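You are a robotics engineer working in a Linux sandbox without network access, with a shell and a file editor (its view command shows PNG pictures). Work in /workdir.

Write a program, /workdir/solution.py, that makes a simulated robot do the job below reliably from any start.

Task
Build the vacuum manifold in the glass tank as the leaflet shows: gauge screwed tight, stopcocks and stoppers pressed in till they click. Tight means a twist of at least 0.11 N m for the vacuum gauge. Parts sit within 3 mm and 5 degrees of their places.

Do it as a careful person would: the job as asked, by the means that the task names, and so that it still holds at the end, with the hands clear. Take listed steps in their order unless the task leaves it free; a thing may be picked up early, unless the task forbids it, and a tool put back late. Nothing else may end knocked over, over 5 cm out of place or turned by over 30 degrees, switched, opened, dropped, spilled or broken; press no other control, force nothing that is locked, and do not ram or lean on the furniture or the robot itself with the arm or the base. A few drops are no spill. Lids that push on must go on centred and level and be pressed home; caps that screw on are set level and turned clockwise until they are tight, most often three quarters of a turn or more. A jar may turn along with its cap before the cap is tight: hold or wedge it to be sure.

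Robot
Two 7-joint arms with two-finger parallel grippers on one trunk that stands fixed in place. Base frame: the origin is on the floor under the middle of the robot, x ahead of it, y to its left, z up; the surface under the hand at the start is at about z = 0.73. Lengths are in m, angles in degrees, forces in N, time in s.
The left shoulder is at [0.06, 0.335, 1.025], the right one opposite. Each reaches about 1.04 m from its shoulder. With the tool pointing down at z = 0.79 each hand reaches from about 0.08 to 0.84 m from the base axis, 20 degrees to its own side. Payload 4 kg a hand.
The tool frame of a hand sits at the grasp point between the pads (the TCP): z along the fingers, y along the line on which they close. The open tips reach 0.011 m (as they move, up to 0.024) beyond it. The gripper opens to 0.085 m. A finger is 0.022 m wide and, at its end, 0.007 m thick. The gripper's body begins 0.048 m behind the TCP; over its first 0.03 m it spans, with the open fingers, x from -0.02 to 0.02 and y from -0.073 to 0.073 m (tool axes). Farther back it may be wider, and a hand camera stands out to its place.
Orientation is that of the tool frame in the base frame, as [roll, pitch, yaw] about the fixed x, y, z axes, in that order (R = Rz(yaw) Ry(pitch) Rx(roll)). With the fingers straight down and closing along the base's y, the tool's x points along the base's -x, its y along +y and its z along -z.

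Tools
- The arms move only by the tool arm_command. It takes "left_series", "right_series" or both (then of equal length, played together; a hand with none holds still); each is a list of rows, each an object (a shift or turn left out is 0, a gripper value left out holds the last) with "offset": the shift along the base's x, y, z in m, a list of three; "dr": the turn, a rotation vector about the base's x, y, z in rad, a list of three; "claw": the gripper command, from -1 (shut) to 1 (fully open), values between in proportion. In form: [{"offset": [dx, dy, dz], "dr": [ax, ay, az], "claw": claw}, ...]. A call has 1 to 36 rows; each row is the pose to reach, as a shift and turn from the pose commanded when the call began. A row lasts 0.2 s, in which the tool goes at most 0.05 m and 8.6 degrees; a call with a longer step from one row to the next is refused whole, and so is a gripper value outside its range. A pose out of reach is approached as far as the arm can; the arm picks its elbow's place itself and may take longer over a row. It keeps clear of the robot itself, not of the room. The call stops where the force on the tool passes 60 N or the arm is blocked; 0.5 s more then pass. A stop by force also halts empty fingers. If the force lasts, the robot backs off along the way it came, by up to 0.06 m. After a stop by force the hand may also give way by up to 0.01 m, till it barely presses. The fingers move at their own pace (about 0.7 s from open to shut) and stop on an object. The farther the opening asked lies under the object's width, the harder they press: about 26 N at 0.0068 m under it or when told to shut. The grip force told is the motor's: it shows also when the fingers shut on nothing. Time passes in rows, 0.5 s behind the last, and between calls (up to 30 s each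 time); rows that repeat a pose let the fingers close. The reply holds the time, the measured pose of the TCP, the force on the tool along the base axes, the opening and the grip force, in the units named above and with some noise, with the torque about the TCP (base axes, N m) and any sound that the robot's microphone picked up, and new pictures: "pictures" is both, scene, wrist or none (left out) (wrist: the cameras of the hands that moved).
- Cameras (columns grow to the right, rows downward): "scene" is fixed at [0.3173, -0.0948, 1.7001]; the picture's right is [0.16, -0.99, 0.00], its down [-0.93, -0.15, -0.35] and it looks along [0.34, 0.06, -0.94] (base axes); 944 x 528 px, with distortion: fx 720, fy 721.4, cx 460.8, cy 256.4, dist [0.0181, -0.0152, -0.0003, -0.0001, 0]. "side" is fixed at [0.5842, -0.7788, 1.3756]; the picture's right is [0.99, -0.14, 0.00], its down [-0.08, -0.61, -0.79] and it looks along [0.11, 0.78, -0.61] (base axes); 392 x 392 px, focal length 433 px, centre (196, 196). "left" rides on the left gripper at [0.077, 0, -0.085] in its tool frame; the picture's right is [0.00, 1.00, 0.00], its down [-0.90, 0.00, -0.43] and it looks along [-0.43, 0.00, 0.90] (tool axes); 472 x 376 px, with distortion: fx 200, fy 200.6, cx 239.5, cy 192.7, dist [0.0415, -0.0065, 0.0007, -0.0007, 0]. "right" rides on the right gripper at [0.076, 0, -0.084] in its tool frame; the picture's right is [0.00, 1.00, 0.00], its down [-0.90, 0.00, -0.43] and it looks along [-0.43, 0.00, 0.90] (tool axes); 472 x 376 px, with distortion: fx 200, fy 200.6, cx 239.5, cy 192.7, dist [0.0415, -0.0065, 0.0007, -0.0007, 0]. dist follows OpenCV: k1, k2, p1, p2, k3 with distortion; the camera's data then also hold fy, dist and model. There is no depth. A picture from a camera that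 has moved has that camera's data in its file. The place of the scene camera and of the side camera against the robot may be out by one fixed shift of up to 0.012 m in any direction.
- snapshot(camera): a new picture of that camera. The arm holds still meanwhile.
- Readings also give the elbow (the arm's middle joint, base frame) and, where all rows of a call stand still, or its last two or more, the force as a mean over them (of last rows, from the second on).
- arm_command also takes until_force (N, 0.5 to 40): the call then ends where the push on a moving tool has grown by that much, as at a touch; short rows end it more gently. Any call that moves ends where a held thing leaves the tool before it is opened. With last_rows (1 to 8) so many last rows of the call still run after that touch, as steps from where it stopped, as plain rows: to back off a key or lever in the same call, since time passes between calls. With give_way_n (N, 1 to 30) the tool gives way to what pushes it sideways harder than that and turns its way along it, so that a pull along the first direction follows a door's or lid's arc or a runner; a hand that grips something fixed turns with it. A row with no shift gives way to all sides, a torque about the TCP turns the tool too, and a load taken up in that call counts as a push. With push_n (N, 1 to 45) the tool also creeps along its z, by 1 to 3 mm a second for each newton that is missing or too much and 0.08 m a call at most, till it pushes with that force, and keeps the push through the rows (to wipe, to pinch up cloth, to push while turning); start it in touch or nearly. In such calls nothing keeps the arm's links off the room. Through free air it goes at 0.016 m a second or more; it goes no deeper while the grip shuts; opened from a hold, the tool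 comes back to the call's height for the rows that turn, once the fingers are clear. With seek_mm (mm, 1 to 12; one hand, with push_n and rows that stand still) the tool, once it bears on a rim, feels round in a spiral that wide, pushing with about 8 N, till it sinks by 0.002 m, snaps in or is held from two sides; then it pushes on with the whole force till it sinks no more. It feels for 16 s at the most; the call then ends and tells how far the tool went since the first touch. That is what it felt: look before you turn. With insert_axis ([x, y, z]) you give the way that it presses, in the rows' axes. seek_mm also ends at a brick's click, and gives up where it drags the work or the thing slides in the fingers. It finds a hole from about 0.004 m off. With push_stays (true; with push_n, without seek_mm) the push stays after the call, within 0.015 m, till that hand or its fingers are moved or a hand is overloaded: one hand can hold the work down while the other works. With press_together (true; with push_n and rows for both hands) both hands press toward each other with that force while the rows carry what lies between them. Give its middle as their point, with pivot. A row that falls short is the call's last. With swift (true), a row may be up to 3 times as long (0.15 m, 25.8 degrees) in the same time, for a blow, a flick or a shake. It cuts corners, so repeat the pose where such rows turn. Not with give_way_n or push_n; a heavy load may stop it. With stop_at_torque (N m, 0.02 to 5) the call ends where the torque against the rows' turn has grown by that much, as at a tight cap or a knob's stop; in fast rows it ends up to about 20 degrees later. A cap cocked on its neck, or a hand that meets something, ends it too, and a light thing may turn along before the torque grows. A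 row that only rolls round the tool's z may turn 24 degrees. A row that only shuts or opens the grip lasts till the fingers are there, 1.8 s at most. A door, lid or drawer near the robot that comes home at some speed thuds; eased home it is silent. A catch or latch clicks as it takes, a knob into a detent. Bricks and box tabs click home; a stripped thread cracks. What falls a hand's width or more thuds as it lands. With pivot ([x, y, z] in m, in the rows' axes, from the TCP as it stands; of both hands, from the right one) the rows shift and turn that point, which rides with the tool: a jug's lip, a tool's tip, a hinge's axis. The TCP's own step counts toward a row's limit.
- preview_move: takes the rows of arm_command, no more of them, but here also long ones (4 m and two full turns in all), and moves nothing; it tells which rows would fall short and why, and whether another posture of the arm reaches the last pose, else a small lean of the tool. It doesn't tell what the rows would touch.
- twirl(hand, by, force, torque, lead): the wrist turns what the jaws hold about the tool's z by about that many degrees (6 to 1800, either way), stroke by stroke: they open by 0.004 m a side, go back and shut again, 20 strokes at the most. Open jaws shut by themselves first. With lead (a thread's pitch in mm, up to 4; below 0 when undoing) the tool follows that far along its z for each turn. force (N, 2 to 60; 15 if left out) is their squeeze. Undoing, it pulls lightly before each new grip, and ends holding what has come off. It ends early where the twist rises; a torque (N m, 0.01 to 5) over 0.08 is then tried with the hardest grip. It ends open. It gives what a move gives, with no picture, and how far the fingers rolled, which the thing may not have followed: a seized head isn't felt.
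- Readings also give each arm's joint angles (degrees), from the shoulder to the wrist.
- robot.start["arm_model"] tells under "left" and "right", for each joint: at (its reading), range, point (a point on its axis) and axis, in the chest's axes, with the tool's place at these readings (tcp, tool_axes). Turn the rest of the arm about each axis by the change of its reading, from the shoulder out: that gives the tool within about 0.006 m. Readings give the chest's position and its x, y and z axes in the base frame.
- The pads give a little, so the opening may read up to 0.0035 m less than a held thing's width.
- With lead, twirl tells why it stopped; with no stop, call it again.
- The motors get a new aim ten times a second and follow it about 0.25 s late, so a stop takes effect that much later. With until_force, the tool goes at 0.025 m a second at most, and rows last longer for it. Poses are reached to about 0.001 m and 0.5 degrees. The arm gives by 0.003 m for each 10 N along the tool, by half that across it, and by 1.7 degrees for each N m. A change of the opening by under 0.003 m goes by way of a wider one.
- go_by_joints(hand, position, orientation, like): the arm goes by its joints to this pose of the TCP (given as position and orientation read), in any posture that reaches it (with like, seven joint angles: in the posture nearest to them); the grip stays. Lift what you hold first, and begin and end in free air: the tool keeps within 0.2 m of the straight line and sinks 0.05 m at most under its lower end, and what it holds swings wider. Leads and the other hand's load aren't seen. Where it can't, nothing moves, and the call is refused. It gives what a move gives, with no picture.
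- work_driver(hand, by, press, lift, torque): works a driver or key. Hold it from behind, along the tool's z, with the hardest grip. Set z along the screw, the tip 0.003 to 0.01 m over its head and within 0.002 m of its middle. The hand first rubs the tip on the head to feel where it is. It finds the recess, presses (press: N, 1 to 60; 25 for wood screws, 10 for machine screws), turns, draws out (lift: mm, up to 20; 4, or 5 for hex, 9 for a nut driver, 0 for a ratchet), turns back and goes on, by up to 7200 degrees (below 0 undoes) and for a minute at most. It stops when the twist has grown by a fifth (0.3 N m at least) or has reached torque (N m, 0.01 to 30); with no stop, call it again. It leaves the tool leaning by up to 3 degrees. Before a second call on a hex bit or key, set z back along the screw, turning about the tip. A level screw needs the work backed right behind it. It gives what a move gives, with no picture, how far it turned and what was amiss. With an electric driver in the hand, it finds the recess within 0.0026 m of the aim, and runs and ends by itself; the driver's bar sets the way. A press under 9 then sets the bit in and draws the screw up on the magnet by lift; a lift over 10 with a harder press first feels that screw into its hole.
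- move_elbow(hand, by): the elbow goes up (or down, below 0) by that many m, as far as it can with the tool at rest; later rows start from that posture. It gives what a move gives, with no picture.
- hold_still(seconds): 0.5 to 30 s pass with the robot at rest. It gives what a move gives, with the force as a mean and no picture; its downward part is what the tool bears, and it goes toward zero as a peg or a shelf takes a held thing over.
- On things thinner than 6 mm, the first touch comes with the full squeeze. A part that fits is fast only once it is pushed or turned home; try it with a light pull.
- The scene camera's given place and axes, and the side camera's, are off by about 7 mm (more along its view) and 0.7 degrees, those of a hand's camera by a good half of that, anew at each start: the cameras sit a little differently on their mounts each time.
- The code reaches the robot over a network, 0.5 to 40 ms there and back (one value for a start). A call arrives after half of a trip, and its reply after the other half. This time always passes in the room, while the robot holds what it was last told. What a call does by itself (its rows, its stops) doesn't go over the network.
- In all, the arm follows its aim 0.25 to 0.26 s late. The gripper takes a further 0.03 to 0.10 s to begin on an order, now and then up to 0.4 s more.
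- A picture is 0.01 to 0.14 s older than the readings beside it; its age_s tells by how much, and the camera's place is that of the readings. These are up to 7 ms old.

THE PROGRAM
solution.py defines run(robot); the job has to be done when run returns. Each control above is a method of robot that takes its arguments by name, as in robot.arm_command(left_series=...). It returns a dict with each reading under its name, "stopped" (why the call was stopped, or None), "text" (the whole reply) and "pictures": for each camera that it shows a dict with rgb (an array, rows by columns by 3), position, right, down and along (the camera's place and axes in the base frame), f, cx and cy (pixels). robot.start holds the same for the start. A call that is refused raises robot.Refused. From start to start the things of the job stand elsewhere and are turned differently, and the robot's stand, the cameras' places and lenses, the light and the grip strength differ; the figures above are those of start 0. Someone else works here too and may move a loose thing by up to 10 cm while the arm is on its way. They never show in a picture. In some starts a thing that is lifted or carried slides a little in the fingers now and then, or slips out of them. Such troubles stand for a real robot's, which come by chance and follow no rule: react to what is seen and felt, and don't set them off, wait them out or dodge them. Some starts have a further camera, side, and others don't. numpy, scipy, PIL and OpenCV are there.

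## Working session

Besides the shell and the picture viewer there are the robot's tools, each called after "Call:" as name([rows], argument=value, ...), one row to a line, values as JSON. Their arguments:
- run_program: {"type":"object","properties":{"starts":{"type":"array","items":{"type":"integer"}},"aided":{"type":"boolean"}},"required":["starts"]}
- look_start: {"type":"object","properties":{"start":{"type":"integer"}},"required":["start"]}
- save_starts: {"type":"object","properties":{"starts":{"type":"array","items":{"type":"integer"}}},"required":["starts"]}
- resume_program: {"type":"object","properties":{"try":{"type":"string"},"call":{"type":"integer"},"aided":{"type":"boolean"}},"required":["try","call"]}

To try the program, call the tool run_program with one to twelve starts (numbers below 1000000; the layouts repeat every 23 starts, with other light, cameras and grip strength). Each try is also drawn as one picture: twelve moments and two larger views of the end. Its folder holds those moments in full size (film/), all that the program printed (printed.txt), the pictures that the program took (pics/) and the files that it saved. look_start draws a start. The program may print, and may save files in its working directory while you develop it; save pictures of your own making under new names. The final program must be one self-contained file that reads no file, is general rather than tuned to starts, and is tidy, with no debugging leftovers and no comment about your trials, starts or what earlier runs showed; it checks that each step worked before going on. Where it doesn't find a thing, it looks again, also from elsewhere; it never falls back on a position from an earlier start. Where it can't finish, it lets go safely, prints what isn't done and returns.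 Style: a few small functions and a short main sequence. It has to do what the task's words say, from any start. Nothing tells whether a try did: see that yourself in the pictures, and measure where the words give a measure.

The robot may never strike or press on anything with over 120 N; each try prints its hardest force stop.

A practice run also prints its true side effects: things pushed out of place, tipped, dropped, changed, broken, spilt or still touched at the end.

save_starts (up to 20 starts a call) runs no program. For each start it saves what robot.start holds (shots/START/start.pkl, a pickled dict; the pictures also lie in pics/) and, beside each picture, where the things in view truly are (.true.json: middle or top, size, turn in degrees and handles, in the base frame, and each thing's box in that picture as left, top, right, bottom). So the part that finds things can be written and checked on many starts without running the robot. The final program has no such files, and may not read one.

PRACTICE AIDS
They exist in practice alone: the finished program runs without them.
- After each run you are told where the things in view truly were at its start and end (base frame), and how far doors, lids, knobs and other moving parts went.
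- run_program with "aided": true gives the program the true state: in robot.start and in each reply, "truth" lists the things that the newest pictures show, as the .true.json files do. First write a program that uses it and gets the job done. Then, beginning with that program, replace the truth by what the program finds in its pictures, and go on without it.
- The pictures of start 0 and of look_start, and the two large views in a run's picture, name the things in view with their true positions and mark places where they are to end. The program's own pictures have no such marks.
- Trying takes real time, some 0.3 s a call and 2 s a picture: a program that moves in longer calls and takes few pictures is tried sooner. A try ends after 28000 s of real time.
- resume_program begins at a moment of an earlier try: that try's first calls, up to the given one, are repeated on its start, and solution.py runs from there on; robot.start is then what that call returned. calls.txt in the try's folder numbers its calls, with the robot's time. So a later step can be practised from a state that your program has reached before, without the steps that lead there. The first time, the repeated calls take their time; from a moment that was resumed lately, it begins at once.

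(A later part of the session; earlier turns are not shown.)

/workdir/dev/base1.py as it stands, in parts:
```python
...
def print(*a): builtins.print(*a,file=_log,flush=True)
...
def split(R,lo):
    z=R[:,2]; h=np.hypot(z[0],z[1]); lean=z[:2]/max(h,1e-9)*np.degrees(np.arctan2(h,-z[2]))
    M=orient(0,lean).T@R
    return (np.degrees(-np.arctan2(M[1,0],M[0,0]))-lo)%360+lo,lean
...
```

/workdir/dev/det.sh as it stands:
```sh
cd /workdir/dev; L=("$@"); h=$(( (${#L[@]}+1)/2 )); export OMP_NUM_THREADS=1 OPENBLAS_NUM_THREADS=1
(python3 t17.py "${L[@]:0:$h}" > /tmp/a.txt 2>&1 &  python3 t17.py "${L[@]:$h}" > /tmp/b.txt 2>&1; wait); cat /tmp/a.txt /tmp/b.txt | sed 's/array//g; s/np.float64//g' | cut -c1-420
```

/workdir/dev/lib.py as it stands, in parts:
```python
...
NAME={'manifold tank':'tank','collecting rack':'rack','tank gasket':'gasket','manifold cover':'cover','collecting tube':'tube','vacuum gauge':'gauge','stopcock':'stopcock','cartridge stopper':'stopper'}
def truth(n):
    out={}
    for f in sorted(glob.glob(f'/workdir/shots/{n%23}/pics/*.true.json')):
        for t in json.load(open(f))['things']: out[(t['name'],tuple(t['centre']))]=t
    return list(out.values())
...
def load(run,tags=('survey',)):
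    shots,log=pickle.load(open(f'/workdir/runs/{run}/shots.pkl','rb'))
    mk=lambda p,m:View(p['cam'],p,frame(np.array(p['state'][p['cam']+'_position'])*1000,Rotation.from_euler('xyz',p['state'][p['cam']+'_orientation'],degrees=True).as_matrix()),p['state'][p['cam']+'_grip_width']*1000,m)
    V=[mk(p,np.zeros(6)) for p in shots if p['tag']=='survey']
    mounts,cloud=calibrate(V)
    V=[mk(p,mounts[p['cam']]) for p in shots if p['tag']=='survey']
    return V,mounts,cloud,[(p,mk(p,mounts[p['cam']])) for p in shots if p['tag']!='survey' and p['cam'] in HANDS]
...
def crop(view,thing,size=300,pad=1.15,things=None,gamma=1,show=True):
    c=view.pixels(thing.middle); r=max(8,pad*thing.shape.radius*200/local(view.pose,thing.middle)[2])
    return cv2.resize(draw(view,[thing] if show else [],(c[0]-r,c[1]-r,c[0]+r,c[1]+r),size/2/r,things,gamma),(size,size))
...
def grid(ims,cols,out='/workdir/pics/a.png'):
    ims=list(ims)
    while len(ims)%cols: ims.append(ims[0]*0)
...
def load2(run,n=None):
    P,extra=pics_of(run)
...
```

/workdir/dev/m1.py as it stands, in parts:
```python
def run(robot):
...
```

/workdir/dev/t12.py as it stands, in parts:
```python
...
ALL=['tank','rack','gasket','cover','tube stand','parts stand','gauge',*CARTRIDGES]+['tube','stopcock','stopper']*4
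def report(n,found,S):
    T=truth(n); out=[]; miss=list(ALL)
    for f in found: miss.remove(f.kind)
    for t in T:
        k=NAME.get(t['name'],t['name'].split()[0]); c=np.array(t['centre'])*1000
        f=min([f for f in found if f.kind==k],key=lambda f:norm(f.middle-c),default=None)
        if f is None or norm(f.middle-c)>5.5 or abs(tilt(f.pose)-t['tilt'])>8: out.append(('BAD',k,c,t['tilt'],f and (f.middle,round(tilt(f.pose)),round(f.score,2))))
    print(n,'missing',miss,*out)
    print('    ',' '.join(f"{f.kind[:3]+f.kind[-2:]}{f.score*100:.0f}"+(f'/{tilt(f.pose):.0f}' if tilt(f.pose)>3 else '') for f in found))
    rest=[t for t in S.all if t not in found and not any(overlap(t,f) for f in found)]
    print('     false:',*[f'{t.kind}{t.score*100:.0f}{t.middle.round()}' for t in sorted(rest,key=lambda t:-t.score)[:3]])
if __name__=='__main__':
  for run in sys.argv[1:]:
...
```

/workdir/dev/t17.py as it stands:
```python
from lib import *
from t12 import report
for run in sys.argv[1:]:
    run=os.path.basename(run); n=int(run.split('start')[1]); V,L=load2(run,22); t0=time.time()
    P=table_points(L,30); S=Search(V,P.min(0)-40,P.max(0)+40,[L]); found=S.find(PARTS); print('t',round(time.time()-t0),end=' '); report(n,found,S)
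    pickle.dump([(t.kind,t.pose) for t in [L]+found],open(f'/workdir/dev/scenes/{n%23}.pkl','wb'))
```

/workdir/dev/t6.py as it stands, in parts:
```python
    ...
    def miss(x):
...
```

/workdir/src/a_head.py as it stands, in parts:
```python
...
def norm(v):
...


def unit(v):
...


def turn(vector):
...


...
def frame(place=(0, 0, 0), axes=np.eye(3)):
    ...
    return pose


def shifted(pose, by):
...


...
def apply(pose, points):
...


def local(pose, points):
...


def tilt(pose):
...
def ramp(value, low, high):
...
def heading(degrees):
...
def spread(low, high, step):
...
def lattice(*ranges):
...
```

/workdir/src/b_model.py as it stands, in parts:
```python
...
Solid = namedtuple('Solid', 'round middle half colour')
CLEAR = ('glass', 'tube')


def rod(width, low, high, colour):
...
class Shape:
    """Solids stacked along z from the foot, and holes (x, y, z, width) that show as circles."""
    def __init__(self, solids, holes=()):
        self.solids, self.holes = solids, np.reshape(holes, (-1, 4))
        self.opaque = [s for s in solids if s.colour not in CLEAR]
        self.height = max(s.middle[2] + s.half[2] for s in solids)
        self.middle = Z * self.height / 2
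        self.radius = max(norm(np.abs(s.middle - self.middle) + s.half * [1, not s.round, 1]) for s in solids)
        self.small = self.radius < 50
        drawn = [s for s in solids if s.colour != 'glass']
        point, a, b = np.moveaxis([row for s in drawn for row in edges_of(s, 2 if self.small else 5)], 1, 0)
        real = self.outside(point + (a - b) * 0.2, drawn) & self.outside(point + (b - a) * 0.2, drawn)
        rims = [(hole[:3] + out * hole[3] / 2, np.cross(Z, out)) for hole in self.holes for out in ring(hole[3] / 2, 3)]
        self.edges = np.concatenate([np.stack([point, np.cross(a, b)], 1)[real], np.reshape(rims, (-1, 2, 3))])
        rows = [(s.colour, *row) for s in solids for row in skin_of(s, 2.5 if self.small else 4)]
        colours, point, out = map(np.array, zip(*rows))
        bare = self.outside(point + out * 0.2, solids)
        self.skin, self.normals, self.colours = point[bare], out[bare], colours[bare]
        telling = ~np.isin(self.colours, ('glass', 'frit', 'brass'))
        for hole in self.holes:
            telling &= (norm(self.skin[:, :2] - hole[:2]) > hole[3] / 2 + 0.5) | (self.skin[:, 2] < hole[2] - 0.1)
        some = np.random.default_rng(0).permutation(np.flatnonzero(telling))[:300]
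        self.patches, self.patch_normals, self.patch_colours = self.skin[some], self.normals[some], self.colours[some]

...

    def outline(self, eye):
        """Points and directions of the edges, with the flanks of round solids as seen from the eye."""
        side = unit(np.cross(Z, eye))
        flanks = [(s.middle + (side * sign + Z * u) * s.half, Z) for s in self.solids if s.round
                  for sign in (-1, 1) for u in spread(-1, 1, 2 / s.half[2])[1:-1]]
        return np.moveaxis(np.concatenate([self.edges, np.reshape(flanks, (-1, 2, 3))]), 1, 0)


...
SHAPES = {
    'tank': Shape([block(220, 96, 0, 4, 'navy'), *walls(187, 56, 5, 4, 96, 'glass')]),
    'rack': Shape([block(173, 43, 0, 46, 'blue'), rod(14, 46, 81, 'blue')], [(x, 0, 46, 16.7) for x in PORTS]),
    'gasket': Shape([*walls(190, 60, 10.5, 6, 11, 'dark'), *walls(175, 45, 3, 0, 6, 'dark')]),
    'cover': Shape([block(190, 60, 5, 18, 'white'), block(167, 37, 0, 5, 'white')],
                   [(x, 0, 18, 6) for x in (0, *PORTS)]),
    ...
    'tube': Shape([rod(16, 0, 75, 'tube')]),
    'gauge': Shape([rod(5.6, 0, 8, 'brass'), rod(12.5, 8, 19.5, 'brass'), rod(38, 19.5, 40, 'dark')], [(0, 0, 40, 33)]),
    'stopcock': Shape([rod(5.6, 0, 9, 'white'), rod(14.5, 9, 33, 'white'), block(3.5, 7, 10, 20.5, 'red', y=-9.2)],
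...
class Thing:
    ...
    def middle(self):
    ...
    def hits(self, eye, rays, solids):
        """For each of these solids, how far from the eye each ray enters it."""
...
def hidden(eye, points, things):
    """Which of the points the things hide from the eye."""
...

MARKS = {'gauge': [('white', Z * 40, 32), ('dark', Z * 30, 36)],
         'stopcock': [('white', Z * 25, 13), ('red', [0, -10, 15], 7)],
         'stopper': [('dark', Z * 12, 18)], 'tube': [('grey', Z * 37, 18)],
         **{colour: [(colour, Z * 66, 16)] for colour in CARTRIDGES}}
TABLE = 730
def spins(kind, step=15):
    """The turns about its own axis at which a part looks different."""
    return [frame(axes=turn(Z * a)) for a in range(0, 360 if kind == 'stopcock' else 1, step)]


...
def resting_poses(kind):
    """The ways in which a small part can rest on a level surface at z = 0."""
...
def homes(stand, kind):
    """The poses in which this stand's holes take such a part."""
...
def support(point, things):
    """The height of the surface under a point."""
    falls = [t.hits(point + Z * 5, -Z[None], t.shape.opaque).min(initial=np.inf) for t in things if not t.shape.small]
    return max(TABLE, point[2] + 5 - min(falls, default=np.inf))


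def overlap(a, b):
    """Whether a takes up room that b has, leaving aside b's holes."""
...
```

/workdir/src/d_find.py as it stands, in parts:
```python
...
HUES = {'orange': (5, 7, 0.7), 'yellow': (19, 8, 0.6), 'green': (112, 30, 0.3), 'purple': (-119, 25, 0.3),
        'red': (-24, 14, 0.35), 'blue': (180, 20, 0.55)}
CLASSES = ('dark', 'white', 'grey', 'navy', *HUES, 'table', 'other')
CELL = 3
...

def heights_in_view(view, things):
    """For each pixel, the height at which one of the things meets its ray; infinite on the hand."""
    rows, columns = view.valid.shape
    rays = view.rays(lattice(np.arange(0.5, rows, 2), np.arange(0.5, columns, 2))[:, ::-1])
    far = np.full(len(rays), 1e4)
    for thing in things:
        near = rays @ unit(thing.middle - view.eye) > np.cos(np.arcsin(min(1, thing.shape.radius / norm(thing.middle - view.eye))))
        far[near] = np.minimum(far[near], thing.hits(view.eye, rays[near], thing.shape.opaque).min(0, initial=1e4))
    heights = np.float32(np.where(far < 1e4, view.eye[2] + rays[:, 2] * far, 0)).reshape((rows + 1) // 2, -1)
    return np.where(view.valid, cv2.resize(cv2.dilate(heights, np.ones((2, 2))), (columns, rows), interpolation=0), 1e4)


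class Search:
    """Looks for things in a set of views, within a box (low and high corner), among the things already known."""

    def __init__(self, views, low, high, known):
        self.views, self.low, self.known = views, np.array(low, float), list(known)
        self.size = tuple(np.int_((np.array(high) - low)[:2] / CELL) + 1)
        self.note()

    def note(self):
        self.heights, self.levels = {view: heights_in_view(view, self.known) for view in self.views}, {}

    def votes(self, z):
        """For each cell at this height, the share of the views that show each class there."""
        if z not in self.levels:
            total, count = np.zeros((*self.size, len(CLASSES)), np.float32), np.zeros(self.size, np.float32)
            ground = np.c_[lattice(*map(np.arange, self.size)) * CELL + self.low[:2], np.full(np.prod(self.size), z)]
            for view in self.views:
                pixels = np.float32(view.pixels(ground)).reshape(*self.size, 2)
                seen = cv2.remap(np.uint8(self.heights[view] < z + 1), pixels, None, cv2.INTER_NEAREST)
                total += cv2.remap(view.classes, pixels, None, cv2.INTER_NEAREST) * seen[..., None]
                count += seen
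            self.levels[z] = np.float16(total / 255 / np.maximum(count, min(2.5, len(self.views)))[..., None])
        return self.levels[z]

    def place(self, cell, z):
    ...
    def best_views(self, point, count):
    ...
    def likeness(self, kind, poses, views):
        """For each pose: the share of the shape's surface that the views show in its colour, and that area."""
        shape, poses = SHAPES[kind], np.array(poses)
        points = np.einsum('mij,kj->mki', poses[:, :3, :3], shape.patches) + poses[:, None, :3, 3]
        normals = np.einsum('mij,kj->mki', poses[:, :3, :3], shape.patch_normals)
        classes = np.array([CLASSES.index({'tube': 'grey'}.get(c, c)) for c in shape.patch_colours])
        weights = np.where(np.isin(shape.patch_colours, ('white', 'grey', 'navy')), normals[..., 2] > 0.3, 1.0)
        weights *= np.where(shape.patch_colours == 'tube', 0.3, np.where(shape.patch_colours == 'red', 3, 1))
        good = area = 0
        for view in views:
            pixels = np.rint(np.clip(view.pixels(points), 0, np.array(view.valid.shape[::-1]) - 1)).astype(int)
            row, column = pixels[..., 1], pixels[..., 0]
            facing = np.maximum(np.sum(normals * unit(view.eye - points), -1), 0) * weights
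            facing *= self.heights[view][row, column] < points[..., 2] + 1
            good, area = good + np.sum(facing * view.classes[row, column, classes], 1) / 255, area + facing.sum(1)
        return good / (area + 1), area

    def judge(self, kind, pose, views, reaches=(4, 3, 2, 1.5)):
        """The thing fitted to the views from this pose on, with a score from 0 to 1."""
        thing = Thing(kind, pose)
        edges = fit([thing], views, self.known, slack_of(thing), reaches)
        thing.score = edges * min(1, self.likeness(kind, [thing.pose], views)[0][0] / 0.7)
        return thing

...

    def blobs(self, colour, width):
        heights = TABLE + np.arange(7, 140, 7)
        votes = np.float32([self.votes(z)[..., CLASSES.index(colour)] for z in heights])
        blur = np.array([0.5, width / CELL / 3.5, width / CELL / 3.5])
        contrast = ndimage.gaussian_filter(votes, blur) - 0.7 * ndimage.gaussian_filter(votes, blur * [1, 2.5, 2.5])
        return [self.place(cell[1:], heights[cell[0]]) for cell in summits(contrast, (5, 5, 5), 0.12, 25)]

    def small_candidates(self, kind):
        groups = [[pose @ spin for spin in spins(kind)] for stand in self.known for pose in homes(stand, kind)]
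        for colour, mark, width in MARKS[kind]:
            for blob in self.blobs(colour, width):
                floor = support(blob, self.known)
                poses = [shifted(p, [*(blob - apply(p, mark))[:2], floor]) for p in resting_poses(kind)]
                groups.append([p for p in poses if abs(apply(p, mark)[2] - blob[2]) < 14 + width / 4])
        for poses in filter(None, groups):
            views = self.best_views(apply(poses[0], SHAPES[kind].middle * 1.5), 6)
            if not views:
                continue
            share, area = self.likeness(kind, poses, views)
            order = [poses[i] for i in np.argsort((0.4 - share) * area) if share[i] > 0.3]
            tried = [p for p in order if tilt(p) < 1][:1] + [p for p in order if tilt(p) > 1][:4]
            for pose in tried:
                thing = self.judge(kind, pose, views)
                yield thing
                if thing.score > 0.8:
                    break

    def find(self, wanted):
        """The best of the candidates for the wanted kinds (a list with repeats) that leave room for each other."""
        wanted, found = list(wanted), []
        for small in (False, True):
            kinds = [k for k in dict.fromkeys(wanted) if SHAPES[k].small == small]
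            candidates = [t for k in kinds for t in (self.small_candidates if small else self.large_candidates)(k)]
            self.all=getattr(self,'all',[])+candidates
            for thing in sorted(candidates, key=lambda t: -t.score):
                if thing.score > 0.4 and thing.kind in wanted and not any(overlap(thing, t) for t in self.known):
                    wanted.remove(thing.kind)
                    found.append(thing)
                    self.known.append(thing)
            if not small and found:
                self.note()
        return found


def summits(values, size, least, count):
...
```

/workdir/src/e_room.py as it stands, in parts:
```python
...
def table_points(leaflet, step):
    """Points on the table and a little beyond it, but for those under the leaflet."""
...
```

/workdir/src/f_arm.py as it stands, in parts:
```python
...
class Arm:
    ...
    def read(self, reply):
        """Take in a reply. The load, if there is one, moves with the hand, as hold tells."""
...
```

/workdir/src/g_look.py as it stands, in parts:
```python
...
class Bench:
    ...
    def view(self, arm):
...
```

View /workdir/pics/a.png

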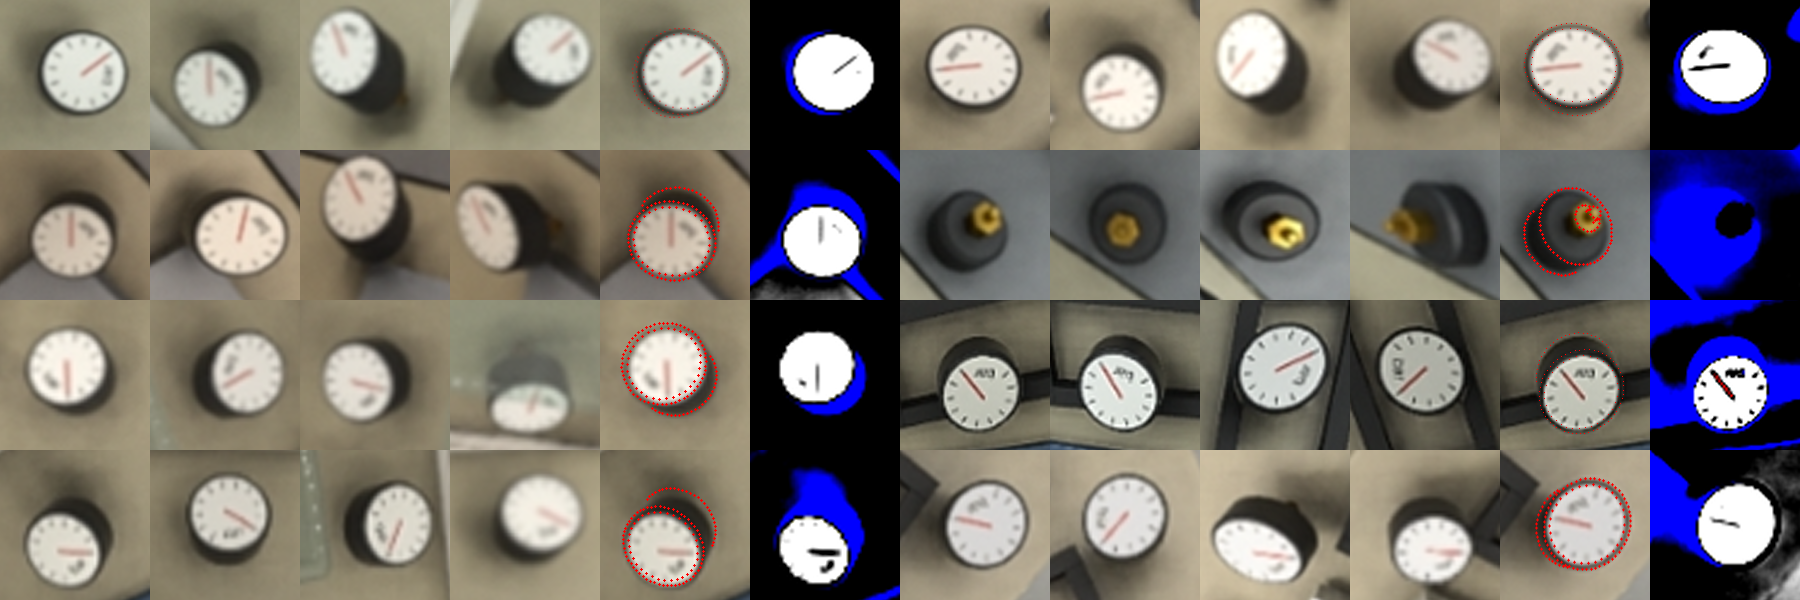

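```bash
cd /workdir && python3 - <<'EOF'
import re
p='src/b_model.py'; s=open(p).read()
s=s.replace("""CLEAR = ('glass', 'tube')
""","""CLEAR = ('glass', 'tube')
DIRECTIONS = unit(heading(np.arange(300) * 137.5) + Z * np.tan(np.arcsin(np.linspace(-0.997, 0.997, 300)))[:, None])
""")
s=s.replace("telling = ~np.isin(self.colours, ('glass', 'frit', 'brass'))","telling = ~np.isin(self.colours, ('glass', 'frit'))")
s=s.replace("""    def outline(self, eye):""","""    @functools.cached_property
    def facing(self):
        \"\"\"For each of DIRECTIONS, how much of each patch shows from there.\"\"\"
        return np.array([np.maximum(self.patch_normals @ way, 0) * ~hidden(way * 400, self.patches, [Thing('', frame(), self)])
                         for way in DIRECTIONS])

    def outline(self, eye):""")
s=s.replace("""    'gauge': Shape([rod(5.6, 0, 8, 'brass'), rod(12.5, 8, 19.5, 'brass'), rod(38, 19.5, 40, 'dark')], [(0, 0, 40, 33)]),""",
"""    'gauge': Shape([rod(5.6, 0, 8, 'brass'), rod(12.5, 8, 19.5, 'brass'), rod(38, 19.5, 39.9, 'dark'),
                    rod(35, 39.9, 40, 'white')]),""")
s=s.replace("MARKS = {'gauge': [('white', Z * 40, 32), ('dark', Z * 30, 36)],","MARKS = {'gauge': [('white', Z * 40, 32), ('dark', Z * 30, 36), ('brass', Z * 11, 12)],")
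s=s.replace("for t in things if not t.shape.small]\n    return max(TABLE","for t in things\n             if not t.shape.small and t.kind != 'leaflet']\n    return max(TABLE")
open(p,'w').write(s)
p='src/d_find.py'; s=open(p).read()
s=s.replace("'red': (-24, 14, 0.35), 'blue': (180, 20, 0.55)}","'red': (-24, 14, 0.35), 'blue': (180, 20, 0.55), 'brass': (13, 10, 0.55)}")
s=s.replace("""            facing = np.maximum(np.sum(normals * unit(view.eye - points), -1), 0) * weights
            facing *= self.heights""","""            facing = shape.facing[np.argmax(local(poses, view.eye) @ DIRECTIONS.T, 1)] * weights
            facing *= self.heights""")
old=s[s.index("    def blobs("):s.index("    def find(")]
new='''    def blobs(self, colour, width):
        heights = TABLE + np.arange(7, 140, 7)
        votes = np.float32([self.votes(z)[..., CLASSES.index(colour)] for z in heights])
        blur = np.array([0.5, width / CELL / 3.5, width / CELL / 3.5])
        contrast = ndimage.gaussian_filter(votes, blur) - 0.7 * ndimage.gaussian_filter(votes, blur * [1, 2.5, 2.5])
        return [self.place(cell[1:], heights[cell[0]]) for cell in summits(contrast, (5, 5, 5), 0.12, 60)]

    def guesses(self, kind):
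        """Groups of poses: in a stand's hole, or at rest with one of the part's marks on a blob of its colour."""
        groups = [[pose @ spin for spin in spins(kind)] for stand in self.known for pose in homes(stand, kind)]
        resting = np.array(resting_poses(kind))
        for colour, mark, width in MARKS[kind]:
            options = []
            for blob in self.blobs(colour, width):
                poses = shifted(resting, (blob - apply(resting, mark)) * [1, 1, 0] + Z * support(blob, self.known))
                options.append(poses[np.abs(apply(poses, mark)[:, 2] - blob[2]) < 14 + width / 4])
            groups += [poses for poses in options if len(poses)][:20]
        return map(np.array, groups)

    def small_candidates(self, kind):
        nudges = lattice(*[spread(-6, 6, 2)] * 2, [0])
        for poses in self.guesses(kind):
            views = self.best_views(apply(poses[0], SHAPES[kind].middle * 1.5), 6)
            if not views:
                continue
            order = poses[np.argsort(-self.evidence(kind, poses, views))]
            for pose in [*order[tilt(order) < 1][:1], *order[tilt(order) > 1][:4]]:
                for options in (lambda p: shifted(p, nudges), lambda p: p @ spins(kind)):
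                    pose = options(pose)[np.argmax(self.evidence(kind, options(pose), views))]
                if self.likeness(kind, [pose], views)[0][0] > 0.35:
                    thing = self.judge(kind, pose, views, (2.5, 2, 1.5))
                    yield thing
                    if thing.score > 0.8:
                        break

    def evidence(self, kind, poses, views):
        share, area = self.likeness(kind, poses, views)
        return (share - 0.4) * area

'''
s=s.replace(old,new)
open(p,'w').write(s)
p='src/b_model.py'; s=open(p).read()
s=s.replace("    return [frame(axes=turn(Z * a)) for a in range(0, 360 if kind == 'stopcock' else 1, step)]","    return frame(axes=turn(np.outer(range(0, 360 if kind == 'stopcock' else 1, step), Z)))")
open(p,'w').write(s)
EOF
bash dev/det.sh runs/020* runs/021* | grep -v '^     [a-z]*[0-9]' | cut -c1-260
```

```text
t 16 23 missing ['tube', 'stopcock', 'stopper'] ('BAD', 'tube', ([640., 146., 771.]), 0, (([641.44, 182.48, 772.15]), 0, (0.57))) ('BAD', 'stopcock', ([739., -89., 746.]), 0, (([ 904.66, -283.88,  746.63]), 0, (0.55)))
     false: tank42[ 883. -416.  777.] gauge41[971. 133. 747.] tube39[640. 148. 772.]
t 16 24 missing ['tube'] ('BAD', 'tube', ([728., 373., 771.]), 0, (([725.44, 408.21, 771.37]), 0, (0.52))) ('BAD', 'tube', ([731., 337., 771.]), 0, (([730.96, 303.2 , 771.41]), 0, (0.41))) ('BAD', 'gauge', ([ 871., -145.,  750.]), 0, (([ 885.59, -145.85,  747.
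     false: stopcock55[ 511. -271.  737.] stopcock52[ 511. -271.  737.] stopcock43[842. -84. 746.]
t 15 25 missing ['gauge', 'tube', 'tube'] ('BAD', 'tube', ([647., 265., 771.]), 0, (([645.85, 301.54, 772.31]), 0, (0.56))) ('BAD', 'tube', ([650., 194., 771.]), 0, (([647.17, 227.88, 772.27]), 0, (0.48))) ('BAD', 'gauge', ([ 604., -313.,  750.]), 0, None)
     false: tube42[806. 183. 768.] stopcock42[ 794. -157.  747.] tank38[ 882. -365.  778.]
t 18 26 missing ['tube'] ('BAD', 'tube', ([512., 193., 771.]), 0, (([536.14, 166.3 , 771.92]), 0, (0.71))) ('BAD', 'gauge', ([ 816., -183.,  750.]), 0, (([ 668.31, -450.19,  748.77]), 90, (0.6)))
     false: stopcock37[1095. -326.  738.] stopcock37[1146. -376.  737.] stopcock37[1170. -401.  737.]
t 17 27 missing ['gauge', 'tube', 'tube', 'tube', 'tube'] ('BAD', 'tube', ([729., 353., 771.]), 0, None) ('BAD', 'tube', ([723., 317., 771.]), 0, None) ('BAD', 'tube', ([718., 282., 771.]), 0, None) ('BAD', 'tube', ([712., 246., 771.]), 0, None) ('BAD', 'gauge
     false: tube41[845. 153. 767.] tube41[845. 153. 767.] tube40[848. 177. 767.]
t 15 28 missing ['gauge', 'tube', 'tube'] ('BAD', 'tube', ([722., 212., 771.]), 0, (([722.63, 248.36, 772.05]), 0, (0.73))) ('BAD', 'tube', ([722., 176., 771.]), 0, (([722.63, 248.36, 772.05]), 0, (0.73))) ('BAD', 'gauge', ([605., -16., 750.]), 0, None)
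     false: stopcock53[ 511. -370.  737.] stopcock46[ 511. -373.  737.] stopcock44[ 511. -402.  737.]
t 13 29 missing ['gauge'] ('BAD', 'gauge', ([ 750., -138.,  750.]), 0, None)
     false: stopper40[ 737. -131.  754.] gauge39[ 750. -135.  750.] stopcock38[ 462. -367.  736.]
t 14 30 missing []
     false: stopcock45[ 464. -364.  737.] stopcock43[ 797. -180.  746.] stopcock38[ 461. -366.  737.]
t 15 31 missing []
     false: stopcock53[ 463. -363.  736.] yellow43[662. 337. 740.] stopcock40[ 798. -183.  746.]
t 15 32 missing ['gauge', 'tube', 'tube'] ('BAD', 'tube', ([652., 270., 771.]), 0, (([650.5, 306. , 772. ]), 0, (0.55))) ('BAD', 'tube', ([652., 198., 771.]), 0, (([648.99, 232.82, 771.94]), 0, (0.53))) ('BAD', 'gauge', ([448., -59., 750.]), 0, None)
     false: tank41[ 881. -365.  777.] tube40[ 924. -328.  735.] tube40[ 923. -328.  734.]
t 16 43 missing ['tube'] ('BAD', 'tube', ([457., 182., 771.]), 0, (([507.72, 131.35, 771.57]), 0, (0.63))) ('BAD', 'tube', ([482., 157., 771.]), 0, (([507.72, 131.35, 771.57]), 0, (0.63))) ('BAD', 'gauge', ([ 625., -115.,  750.]), 0, (([ 972.77, -511.71,  749.
     false: stopper44[573. 146. 767.] stopcock43[1150. -451.  737.] stopcock43[1150. -452.  737.]
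t 15 44 missing ['gauge', 'tube'] ('BAD', 'tube', ([652., 334., 771.]), 0, (([652.44, 297.85, 771.88]), 0, (0.56))) ('BAD', 'gauge', ([ 869., -150.,  750.]), 0, None)
     false: stopcock40[ 684. -355.  738.] tube40[ 941. -228.  735.] tube39[ 941. -228.  735.]
t 16 10 missing []
     false: gauge48[823. 193. 747.] green40[ 367. -314.  740.] tank38[ 878. -314.  778.]
t 14 11 missing ['gauge', 'tube', 'tube', 'tube'] ('BAD', 'tube', ([640., 322., 771.]), 0, (([640.97, 285.55, 771.67]), 0, (0.58))) ('BAD', 'tube', ([642., 250., 771.]), 0, (([640.97, 285.55, 771.67]), 0, (0.58))) ('BAD', 'tube', ([643., 214., 771.]), 0, (([64
     false: stopcock59[ 806. -105.  746.] stopper38[ 410. -306.  738.] stopper36[ 964. -322.  738.]
t 14 12 missing ['gauge', 'tube', 'tube', 'tube'] ('BAD', 'tube', ([652., 306., 771.]), 0, (([651.58, 270.85, 771.31]), 0, (0.6))) ('BAD', 'tube', ([652., 234., 771.]), 0, (([651.58, 270.85, 771.31]), 0, (0.6))) ('BAD', 'tube', ([652., 198., 771.]), 0, (([651.
     false: stopcock35[ 464. -364.  737.] tank35[ 882. -365.  778.] tube34[650. 304. 771.]
t 15 13 missing []
     false: stopcock45[ 470. -360.  736.] stopcock45[ 464. -367.  737.] stopcock42[ 470. -361.  737.]
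t 15 14 missing ['gauge', 'tube'] ('BAD', 'tube', ([666., 167., 771.]), 0, (([666.57, 202.43, 771.89]), 0, (0.8))) ('BAD', 'gauge', ([ 803., -318.,  750.]), 0, None)
     false: stopcock53[ 461. -425.  736.] stopcock48[ 462. -424.  737.] tube42[799. 115. 768.]
t 15 15 missing ['gauge', 'tube'] ('BAD', 'tube', ([652., 284., 771.]), 0, (([652.08, 319.66, 772.33]), 0, (0.66))) ('BAD', 'gauge', ([750., -76., 750.]), 0, None)
     false: stopcock46[ 463. -323.  736.] stopcock44[ 463. -324.  736.] green39[ 369. -314.  739.]
t 15 16 missing ['gauge', 'tube', 'tube', 'stopcock'] ('BAD', 'tube', ([631., 265., 771.]), 0, (([633.47, 300.82, 771.24]), 0, (0.74))) ('BAD', 'tube', ([628., 229., 771.]), 0, (([633.47, 300.82, 771.24]), 0, (0.74))) ('BAD', 'gauge', ([ 855., -196.,  750.]), 
     false: green42[ 367. -313.  740.] stopcock41[ 805. -124.  747.] gauge39[ 855. -193.  750.]
t 16 17 missing ['gauge', 'tube', 'tube', 'tube', 'tube'] ('BAD', 'tube', ([652., 306., 771.]), 0, None) ('BAD', 'tube', ([652., 270., 771.]), 0, None) ('BAD', 'tube', ([652., 234., 771.]), 0, None) ('BAD', 'tube', ([652., 198., 771.]), 0, None) ('BAD', 'gauge
     false: gauge40[822. 142. 747.] tube39[ 942. -326.  737.] tank39[ 881. -365.  777.]
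t 15 18 missing ['gauge', 'tube'] ('BAD', 'tube', ([644., 270., 771.]), 0, (([655.76, 236.14, 771.61]), 0, (0.61))) ('BAD', 'gauge', ([ 736., -285.,  750.]), 0, None)
     false: tank44[ 883. -363.  778.] gauge38[ 737. -281.  750.] gauge35[ 737. -281.  750.]
t 14 19 missing ['gauge'] ('BAD', 'tube', ([652., 270., 771.]), 0, (([651.26, 234.74, 771.87]), 0, (0.79))) ('BAD', 'gauge', ([557., -10., 750.]), 0, None) ('BAD', 'stopcock', ([710., 118., 740.]), 88, (([732.59, -16.5 , 746.43]), 0, (0.53)))
     false: tank44[ 881. -365.  777.] tube38[787. 182. 767.] gauge37[813.  12. 747.]
t 17 22 missing ['gauge', 'tube'] ('BAD', 'tube', ([533., 106., 771.]), 0, (([508.71, 133.94, 771.7 ]), 0, (0.44))) ('BAD', 'gauge', ([ 584., -209.,  750.]), 0, None)
     false: gauge47[742. 134. 749.] stopper39[547. 170. 767.] stopcock39[1017. -333.  738.]
```

```bash
cd /workdir && python3 - <<'EOF'
p='src/b_model.py'; s=open(p).read()
s=s.replace("""rod(38, 19.5, 39.9, 'dark'),
                    rod(35, 39.9, 40, 'white')]),""","""rod(38, 19.5, 39.6, 'dark'),
                    rod(35, 39.6, 40, 'white')]),""")
open(p,'w').write(s)
p='src/d_find.py'; s=open(p).read()
old=s[s.index("    def guesses("):s.index("    def evidence(")]
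new='''    def guesses(self, kind):
        """Poses in which the part rests with one of its marks on a blob of that colour, blob by blob."""
        resting = np.array(resting_poses(kind))
        for colour, mark, width in MARKS[kind]:
            options = []
            for blob in self.blobs(colour, width):
                poses = shifted(resting, (blob - apply(resting, mark)) * [1, 1, 0] + Z * support(blob, self.known))
                options.append(poses[np.abs(apply(poses, mark)[:, 2] - blob[2]) < 14 + width / 4])
            yield from [poses for poses in options if len(poses)][:20]

    def small_candidates(self, kind):
        groups = [(pose[None], 0) for stand in self.known for pose in homes(stand, kind)]
        for poses, doubt in groups + [(poses, 6) for poses in self.guesses(kind)]:
            views = self.best_views(apply(poses[0], SHAPES[kind].middle * 1.5), 6)
            order = self.ranked(kind, poses, views) if views else poses[:0]
            for pose in [*order[tilt(order) < 1][:1], *order[tilt(order) > 1][:4]]:
                pose = self.ranked(kind, shifted(pose, lattice(*[spread(-doubt, doubt, 2)] * 2, [0])), views)[0]
                pose = self.ranked(kind, pose @ spins(kind), views)[0]
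                if self.likeness(kind, [pose], views)[0][0] > 0.3:
                    thing = self.judge(kind, pose, views, (3, 2, 1.5))
                    yield thing
                    if thing.score > 0.8:
                        break

    def ranked(self, kind, poses, views):
        share, area = self.likeness(kind, poses, views)
        return poses[np.argsort((0.4 - share) * area)]

'''
s=s.replace(old,new); s=s.replace(s[s.index("    def evidence("):s.index("    def find(")],"")
open(p,'w').write(s)
p='dev/t12.py'; s=open(p).read()
old=s[s.index("def report"):s.index("if __name__")]
new='''def report(n,found,S):
    T=truth(n); out=[]; miss=list(ALL)
    for f in found: miss.remove(f.kind)
    for t in T:
        k=NAME.get(t['name'],t['name'].split()[0]); c=np.array(t['centre'])*1000
        f=min([f for f in found if f.kind==k],key=lambda f:norm(f.middle-c),default=None)
        if f is None or norm(f.middle-c)>5.5 or abs(tilt(f.pose)-t['tilt'])>8: out.append(f"BAD {k}{np.int_(c[:2])}/{t['tilt']}"+(f"({norm(f.middle-c):.0f}mm/{tilt(f.pose):.0f})" if f and norm(f.middle-c)<30 else ''))
    rest=[t for t in S.all if t not in found and not any(overlap(t,f) for f in found)]
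    nm=lambda f:f"{f.kind[:3]+f.kind[-2:]}{f.score*100:.0f}"+(f'/{tilt(f.pose):.0f}' if tilt(f.pose)>3 else '')
    print(n,*miss,*out,'| low',*[nm(f)+(str(np.int_(f.middle[:2])) if f.kind!='tube' else '') for f in found if f.shape.small and (f.score<0.55 or tilt(f.pose)>3)],'| false',*[nm(t)+str(np.int_(t.middle[:2])) for t in sorted(rest,key=lambda t:-t.score)[:1]])
'''
s=s.replace(old,new); open(p,'w').write(s)
EOF
sed -i "s/print('t',round(time.time()-t0),end=' '); //" dev/t17.py
bash dev/det.sh runs/020* runs/021* | cut -c1-230
```

```text
23 stopcock stopper BAD stopcock[739 -89]/0 | low gauge57/180[ 710 -398] stock51[ 904 -283] | false gauge50/58[970 132]
24 | low tubbe52 tubbe51 gauge50[ 871 -144] | false stock56/103[ 510 -271]
25 | low gauge47[ 605 -312] stoer42/180[490   0] | false stock42[ 794 -156]
26 stopcock | low gauge53[ 816 -183] | false gauge46/90[ 663 -445]
27 | low gauge54/68[ 639 -140] tubbe49 tubbe49 tubbe47 | false tubbe41[848 177]
28 | low yelow65/90[796 361] | false stock51/91[ 511 -370]
29 | low gauge49[ 751 -136] | false stock40/95[ 462 -367]
30 | low stoer68/91[515 -88] gauge66/88[578   2] | false stock46/94[ 464 -363]
31 | low gauge52[ 705 -162] | false stock55/97[ 462 -362]
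32 | low | false tannk41[ 880 -364]
43 | low gauge55[ 626 -114] stoer52/91[ 789 -219] stock45/99[1132 -433] | false tubbe46/98[ 745 -484]
44 | low stoer65/180[ 556 -133] stock55/108[ 460 -270] tubbe50 gauge47[ 869 -150] tubbe47 | false green39/92[ 368 -280]
10 | low stock45/95[ 461 -314] | false stock39[ 796 -123]
11 | low tubbe51 orage49[761 301] gauge48[751 -57] | false stock57[ 806 -105]
12 | low gauge50[ 842 -234] | false tubbe35/90[ 836 -328]
13 | low | false stock47/84[ 470 -359]
14 | low stock69/90[ 765 -212] gauge51[ 802 -318] | false stock52/88[ 460 -424]
15 | low gauge48[749 -76] | false stock47/93[ 462 -322]
16 stopcock | low gauge53[ 854 -194] | false stock43[ 805 -123]
17 | low gauge49[ 785 -233] stock46/180[ 673 -250] | false tubbe40/90[ 941 -326]
18 | low stoer54/89[509  11] green52[434 216] purle52[839 331] stock51[454 -13] gauge49[ 737 -282] tubbe47 orage43[722 363] | false tannk44[ 882 -362]
19 BAD stopcock[710 118]/88 | low purle64/87[740 133] stock53[732 -16] gauge49[556  -8] stock40/95[ 462 -368] | false tannk44[ 880 -364]
22 | low gauge54[ 584 -210] stoer46/81[ 620 -154] | false stock41/92[1016 -332]
```

```bash
cd /workdir/dev && cat > t20.py <<'EOF'
from lib import *
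# crops round given places: RUN:x,y,z ...
ims=[]
for arg in sys.argv[1:]:
    run,*pl=arg.split(':'); n=int(run.split('start')[1]); V,L=load2(run,22)
    for p in pl:
        T=Thing('stopcock',frame([*map(float,p.split(',')),730][:3])); vs=best_views(V,T,6)
        row=[crop(v,T,150,1.8,show=False) for v in vs]; row+=[row[0]*0]*(6-len(row))
        cv2.putText(row[0],f'{n}:{p}',(2,12),0,0.4,(0,0,255)); ims.append(np.hstack(row))
grid(ims,2)
EOF
python3 t20.py 020_start23:739,-89:904,-283 021_start16:805,-123 021_start19:710,118:462,-368 020_start44:460,-270:556,-133 021_start17:673,-250 020_start43:789,-219 021_start11:806,-105 020_start25:490,0 021_start22:620,-154
```

```text
(no output)
```

View /workdir/pics/a.png

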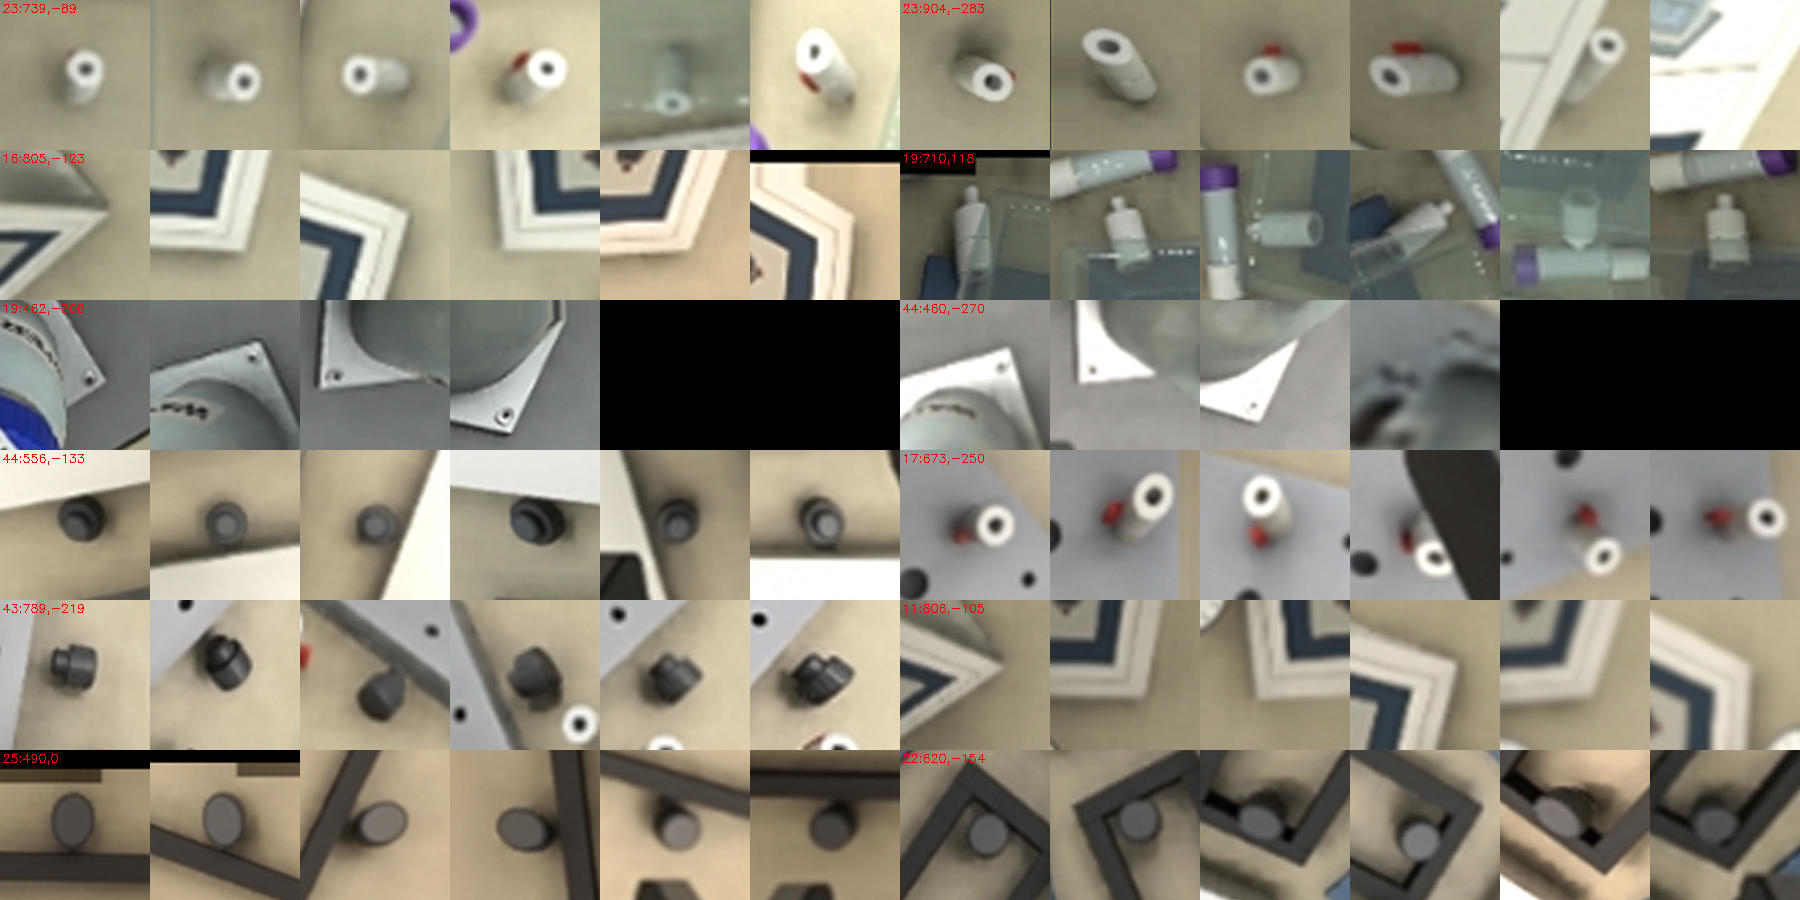

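```bash
cd /workdir/dev && cat > t19.py <<'EOF'
from lib import *
# list blobs and candidates near a place: RUN:kind:x,y[,z]
for arg in sys.argv[1:]:
    run,kind,p=arg.split(':'); n=int(run.split('start')[1]); V,L=load2(run,22); p=np.array([*map(float,p.split(',')),730][:3])
    known=[L]+[Thing(k,q) for k,q in pickle.load(open(f'scenes/{n%23}.pkl','rb'))[1:] if not SHAPES[k].small]
    P=table_points(L,30); S=Search(V,P.min(0)-40,P.max(0)+40,known)
    print(n,kind,p)
    for colour,mark,width in MARKS[kind]:
        B=S.blobs(colour,width); m=p+mark
        print('   blobs',colour,len(B),[(i,np.int_(b-m)) for i,b in enumerate(B) if norm((b-m)[:2])<20], 'support',support(m,known))
    for c in S.small_candidates(kind):
        if norm((c.middle-p)[:2])<20: print('   cand',(c.middle-p).round(1),round(tilt(c.pose)),round(c.score,2),'like',S.likeness(kind,[c.pose],S.best_views(c.middle,6))[0].round(2),[k.kind for k in known if overlap(c,k)])
    vs=S.best_views(p+Z*15,6); q=S.ranked(kind,frame(p)@spins(kind),vs)[0]; t=S.judge(kind,q,vs); print('   at place',t.middle-p,round(t.score,2),S.likeness(kind,[t.pose],vs)[0],[int(norm(v.eye-p)) for v in vs])
EOF
python3 t19.py 020_start23:stopcock:739,-89 020_start25:stopper:490,0 021_start22:stopper:620,-154 021_start17:stopcock:673,-250,736.7 | sed 's/array//g'
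```

```text
23 stopcock [739. -89. 730.]
   blobs white 60 [] support 730
   blobs red 35 [] support 730
   at place [-2.73 -1.1  16.55] 0.67 [0.68] [346, 353, 363, 371, 374, 377]
25 stopper [490.   0. 730.]
   blobs dark 60 [(3, ([ 0,  1, -5]))] support 730
   cand [ 3.6 -0.6  9.5] 0 0.34 like [0.87] []
   cand [ 0.2 -0.8  9.5] 180 0.42 like [0.91] []
   cand [ 7.5 -2.   8.5] 80 0.33 like [0.96] ['gasket']
   cand [ 7.4 -2.5  8.6] 80 0.32 like [0.95] ['gasket']
   cand [ 6.9 -0.4  9.5] 85 0.28 like [0.94] ['gasket']
   at place [-1.65 -1.29  9.53] 0.75 [0.78] [257, 257, 322, 324, 341, 341]
22 stopper [ 620. -154.  730.]
   blobs dark 60 [(2, ([-1,  0, -5]))] support 730Traceback (most recent call last):
  File "/workdir/dev/t19.py", line 12, in <module>
    if norm((c.middle-p)[:2])<20: print('   cand',(c.middle-p).round(1),round(tilt(c.pose)),round(c.score,2),'like',S.likeness(kind,[c.pose],S.best_views(c.middle,6))[0].round(2),[k.kind for k in known if overlap(c,k)])
                                                                                                                    ^^^^^^^^^^^^^^^^^^^^^^^^^^^^^^^^^^^^^^^^^^^^^^^^^^^^^^^^^^^
AttributeError: 'float' object has no attribute 'round'
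```

```bash
cd /workdir && python3 - <<'EOF'
p='src/d_find.py'; s=open(p).read()
old=s[s.index("def heights_in_view"):s.index("class Search")]
new='''def backdrop(view, things):
    """For each pixel, the height at which its ray meets one of the things (infinite on the hand), and its
    classes of colour, of which those that this thing explains count for little."""
    rows, columns = view.valid.shape
    rays = view.rays(lattice(np.arange(0.5, rows, 2), np.arange(0.5, columns, 2))[:, ::-1])
    far, explained = np.full(len(rays), 1e4), np.zeros((len(rays), len(CLASSES)), np.uint8)
    for thing in things:
        near = np.flatnonzero(norm(np.cross(rays, thing.middle - view.eye)) < thing.shape.radius)
        for solid, hit in zip(thing.shape.opaque, thing.hits(view.eye, rays[near], thing.shape.opaque)):
            first = near[hit < far[near]]
            far[first] = hit[hit < far[near]]
            explained[first] = np.isin(CLASSES, CLASSES[:4] if thing.kind == 'leaflet' else solid.colour)
    heights = np.float32(np.where(far < 1e4, view.eye[2] + rays[:, 2] * far, 0))
    heights, explained = (cv2.resize(cv2.dilate(a.reshape((rows + 1) // 2, (columns + 1) // 2, -1), np.ones((2, 2))),
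                                     (columns, rows), interpolation=cv2.INTER_NEAREST) for a in (heights, explained))
    return np.where(view.valid, heights, 1e4), np.minimum(view.classes, 255 - 165 * explained)


'''
s=s.replace(old,new)
s=s.replace("self.heights, self.levels = {view: heights_in_view(view, self.known) for view in self.views}, {}",
"self.backdrops, self.levels = {view: backdrop(view, self.known) for view in self.views}, {}")
s=s.replace("""            for view in self.views:
                pixels = np.float32(view.pixels(ground)).reshape(*self.size, 2)
                seen = cv2.remap(np.uint8(self.heights[view] < z + 1), pixels, None, cv2.INTER_NEAREST)
                total += cv2.remap(view.classes, pixels""","""            for view, (heights, classes) in self.backdrops.items():
                pixels = np.float32(view.pixels(ground)).reshape(*self.size, 2)
                seen = cv2.remap(np.uint8(heights < z + 1), pixels, None, cv2.INTER_NEAREST)
                total += cv2.remap(classes, pixels""")
s=s.replace("""        classes = np.array([CLASSES.index({'tube'""","""        colours = np.array([CLASSES.index({'tube'""")
s=s.replace("""            facing *= self.heights[view][row, column] < points[..., 2] + 1
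            good, area = good + np.sum(facing * view.classes[row, column, classes], 1) / 255, area + facing.sum(1)""",
"""            heights, classes = self.backdrops[view]
            facing *= heights[row, column] < points[..., 2] + 1
            good, area = good + np.sum(facing * classes[row, column, colours], 1) / 255, area + facing.sum(1)""")
s=s.replace("thing.score = edges * min(1, self.likeness(kind, [thing.pose], views)[0][0] / 0.7)",
"thing.score = edges * ramp(self.likeness(kind, [thing.pose], views)[0][0], 0.05, 0.55) * (1 - 0.1 * (tilt(pose) > 1))")
s=s.replace("if self.likeness(kind, [pose], views)[0][0] > 0.3:","if self.likeness(kind, [pose], views)[0][0] > 0.25:")
open(p,'w').write(s)
EOF
sed -i 's/round(c.score,2)/round(float(c.score),2)/; s/(c.middle-p).round(1)/np.round(c.middle-p,1)/; s/\[0\].round(2)/[0]/' dev/t19.py
bash dev/det.sh runs/020* runs/021* | cut -c1-230
```

```text
23 | low tubbe54 gauge51/180[ 710 -398] tubbe49 tubbe49 | false tannk52[ 883 -416]
24 tube tube tube BAD tube[728 373]/0 BAD tube[731 337]/0 BAD tube[733 301]/0 | low gauge52[ 871 -144] | false stock51/103[ 510 -271]
25 | low gauge47[ 605 -312] tubbe46 tubbe43 tubbe42 tubbe41 | false tannk48[ 882 -364]
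26 tube tube BAD tube[487 219]/0 BAD tube[512 193]/0 | low gauge53[ 816 -183] tubbe50 tubbe48 stock42/83[ 799 -346] | false gauge48/90[ 663 -445]
27 tube tube tube BAD tube[723 317]/0 BAD tube[718 282]/0 BAD tube[712 246]/0 | low gauge49/68[ 639 -140] tubbe45 | false stock43/87[ 510 -322]
28 | low yelow59/90[796 361] tubbe49 tubbe49 | false stock46/91[ 511 -370]
29 | low tubbe49 tubbe49 gauge49[ 751 -136] | false stock46/95[ 462 -367]
30 | low stoer61/91[515 -88] gauge58/88[578   2] tubbe51 tubbe46 tubbe45 | false tannk46[ 881 -365]
31 BAD tube[660 227]/0 | low gauge52[ 705 -162] tubbe48 tubbe48/89 tubbe46 | false stock53/97[ 462 -362]
32 | low tubbe47 tubbe46 tubbe43 tubbe40 | false tannk52[ 880 -364]
43 BAD tube[508 132]/0 | low tubbe49 stoer47/91[ 789 -219] tubbe45 tubbe43 tubbe42/98 stock41[1199 -450] | false stock40/99[1132 -433]
44 tube tube BAD tube[652 370]/0 BAD tube[652 334]/0 | low stoer59/180[ 556 -133] stock54/180[ 648 -153] gauge47[ 869 -150] tubbe45 tubbe44 | false stock50/108[ 460 -270]
10 | low tubbe52 tubbe51 tubbe47 stock42/95[ 461 -314] | false tannk48[ 878 -314]
11 tube tube tube BAD tube[641 286]/0 BAD tube[642 250]/0 BAD tube[643 214]/0 | low orage52[761 301] tubbe51 gauge48[750 -57] | false tubbe37[640 285]
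12 tube tube BAD tube[652 270]/0 BAD tube[652 234]/0 | low gauge50[ 842 -234] tubbe48 tubbe40 | false tannk44[ 881 -365]
13 tube BAD tube[663 287]/0 | low tubbe47 tubbe44 | false tannk44[ 883 -364]
14 | low stock69/90[ 765 -212] gauge52[ 802 -318] tubbe50 tubbe47 tubbe47 | false stock49/88[ 462 -458]
15 | low tubbe52 tubbe49 gauge48[749 -76] tubbe44 | false stock43/93[ 462 -322]
16 | low gauge53[ 854 -194] tubbe51 tubbe48 | false stock42/79[ 469 -311]
17 | low stock52/180[ 673 -250] tubbe51 tubbe49 gauge49[ 785 -233] tubbe46 | false tannk47[ 881 -365]
18 tube tube tube BAD tube[655 236]/0 BAD tube[667 202]/0 BAD tube[679 168]/0 | low tubbe52 green52[434 216] purle52[839 331] gauge49[ 737 -282] stoer49/90[509  11] orage43[722 363] | false tubbe45/89[ 837 -144]
19 BAD stopcock[710 118]/88 | low purle58/87[740 133] tubbe51 tubbe49 gauge49[556  -8] tubbe46 tubbe44 stock41/93[ 463 -363] | false tannk51[ 880 -364]
22 | low gauge53[ 584 -210] stoer49[ 615 -156] tubbe48 tubbe42 tubbe41 tubbe40 | false stoer37/180[572 144]
```

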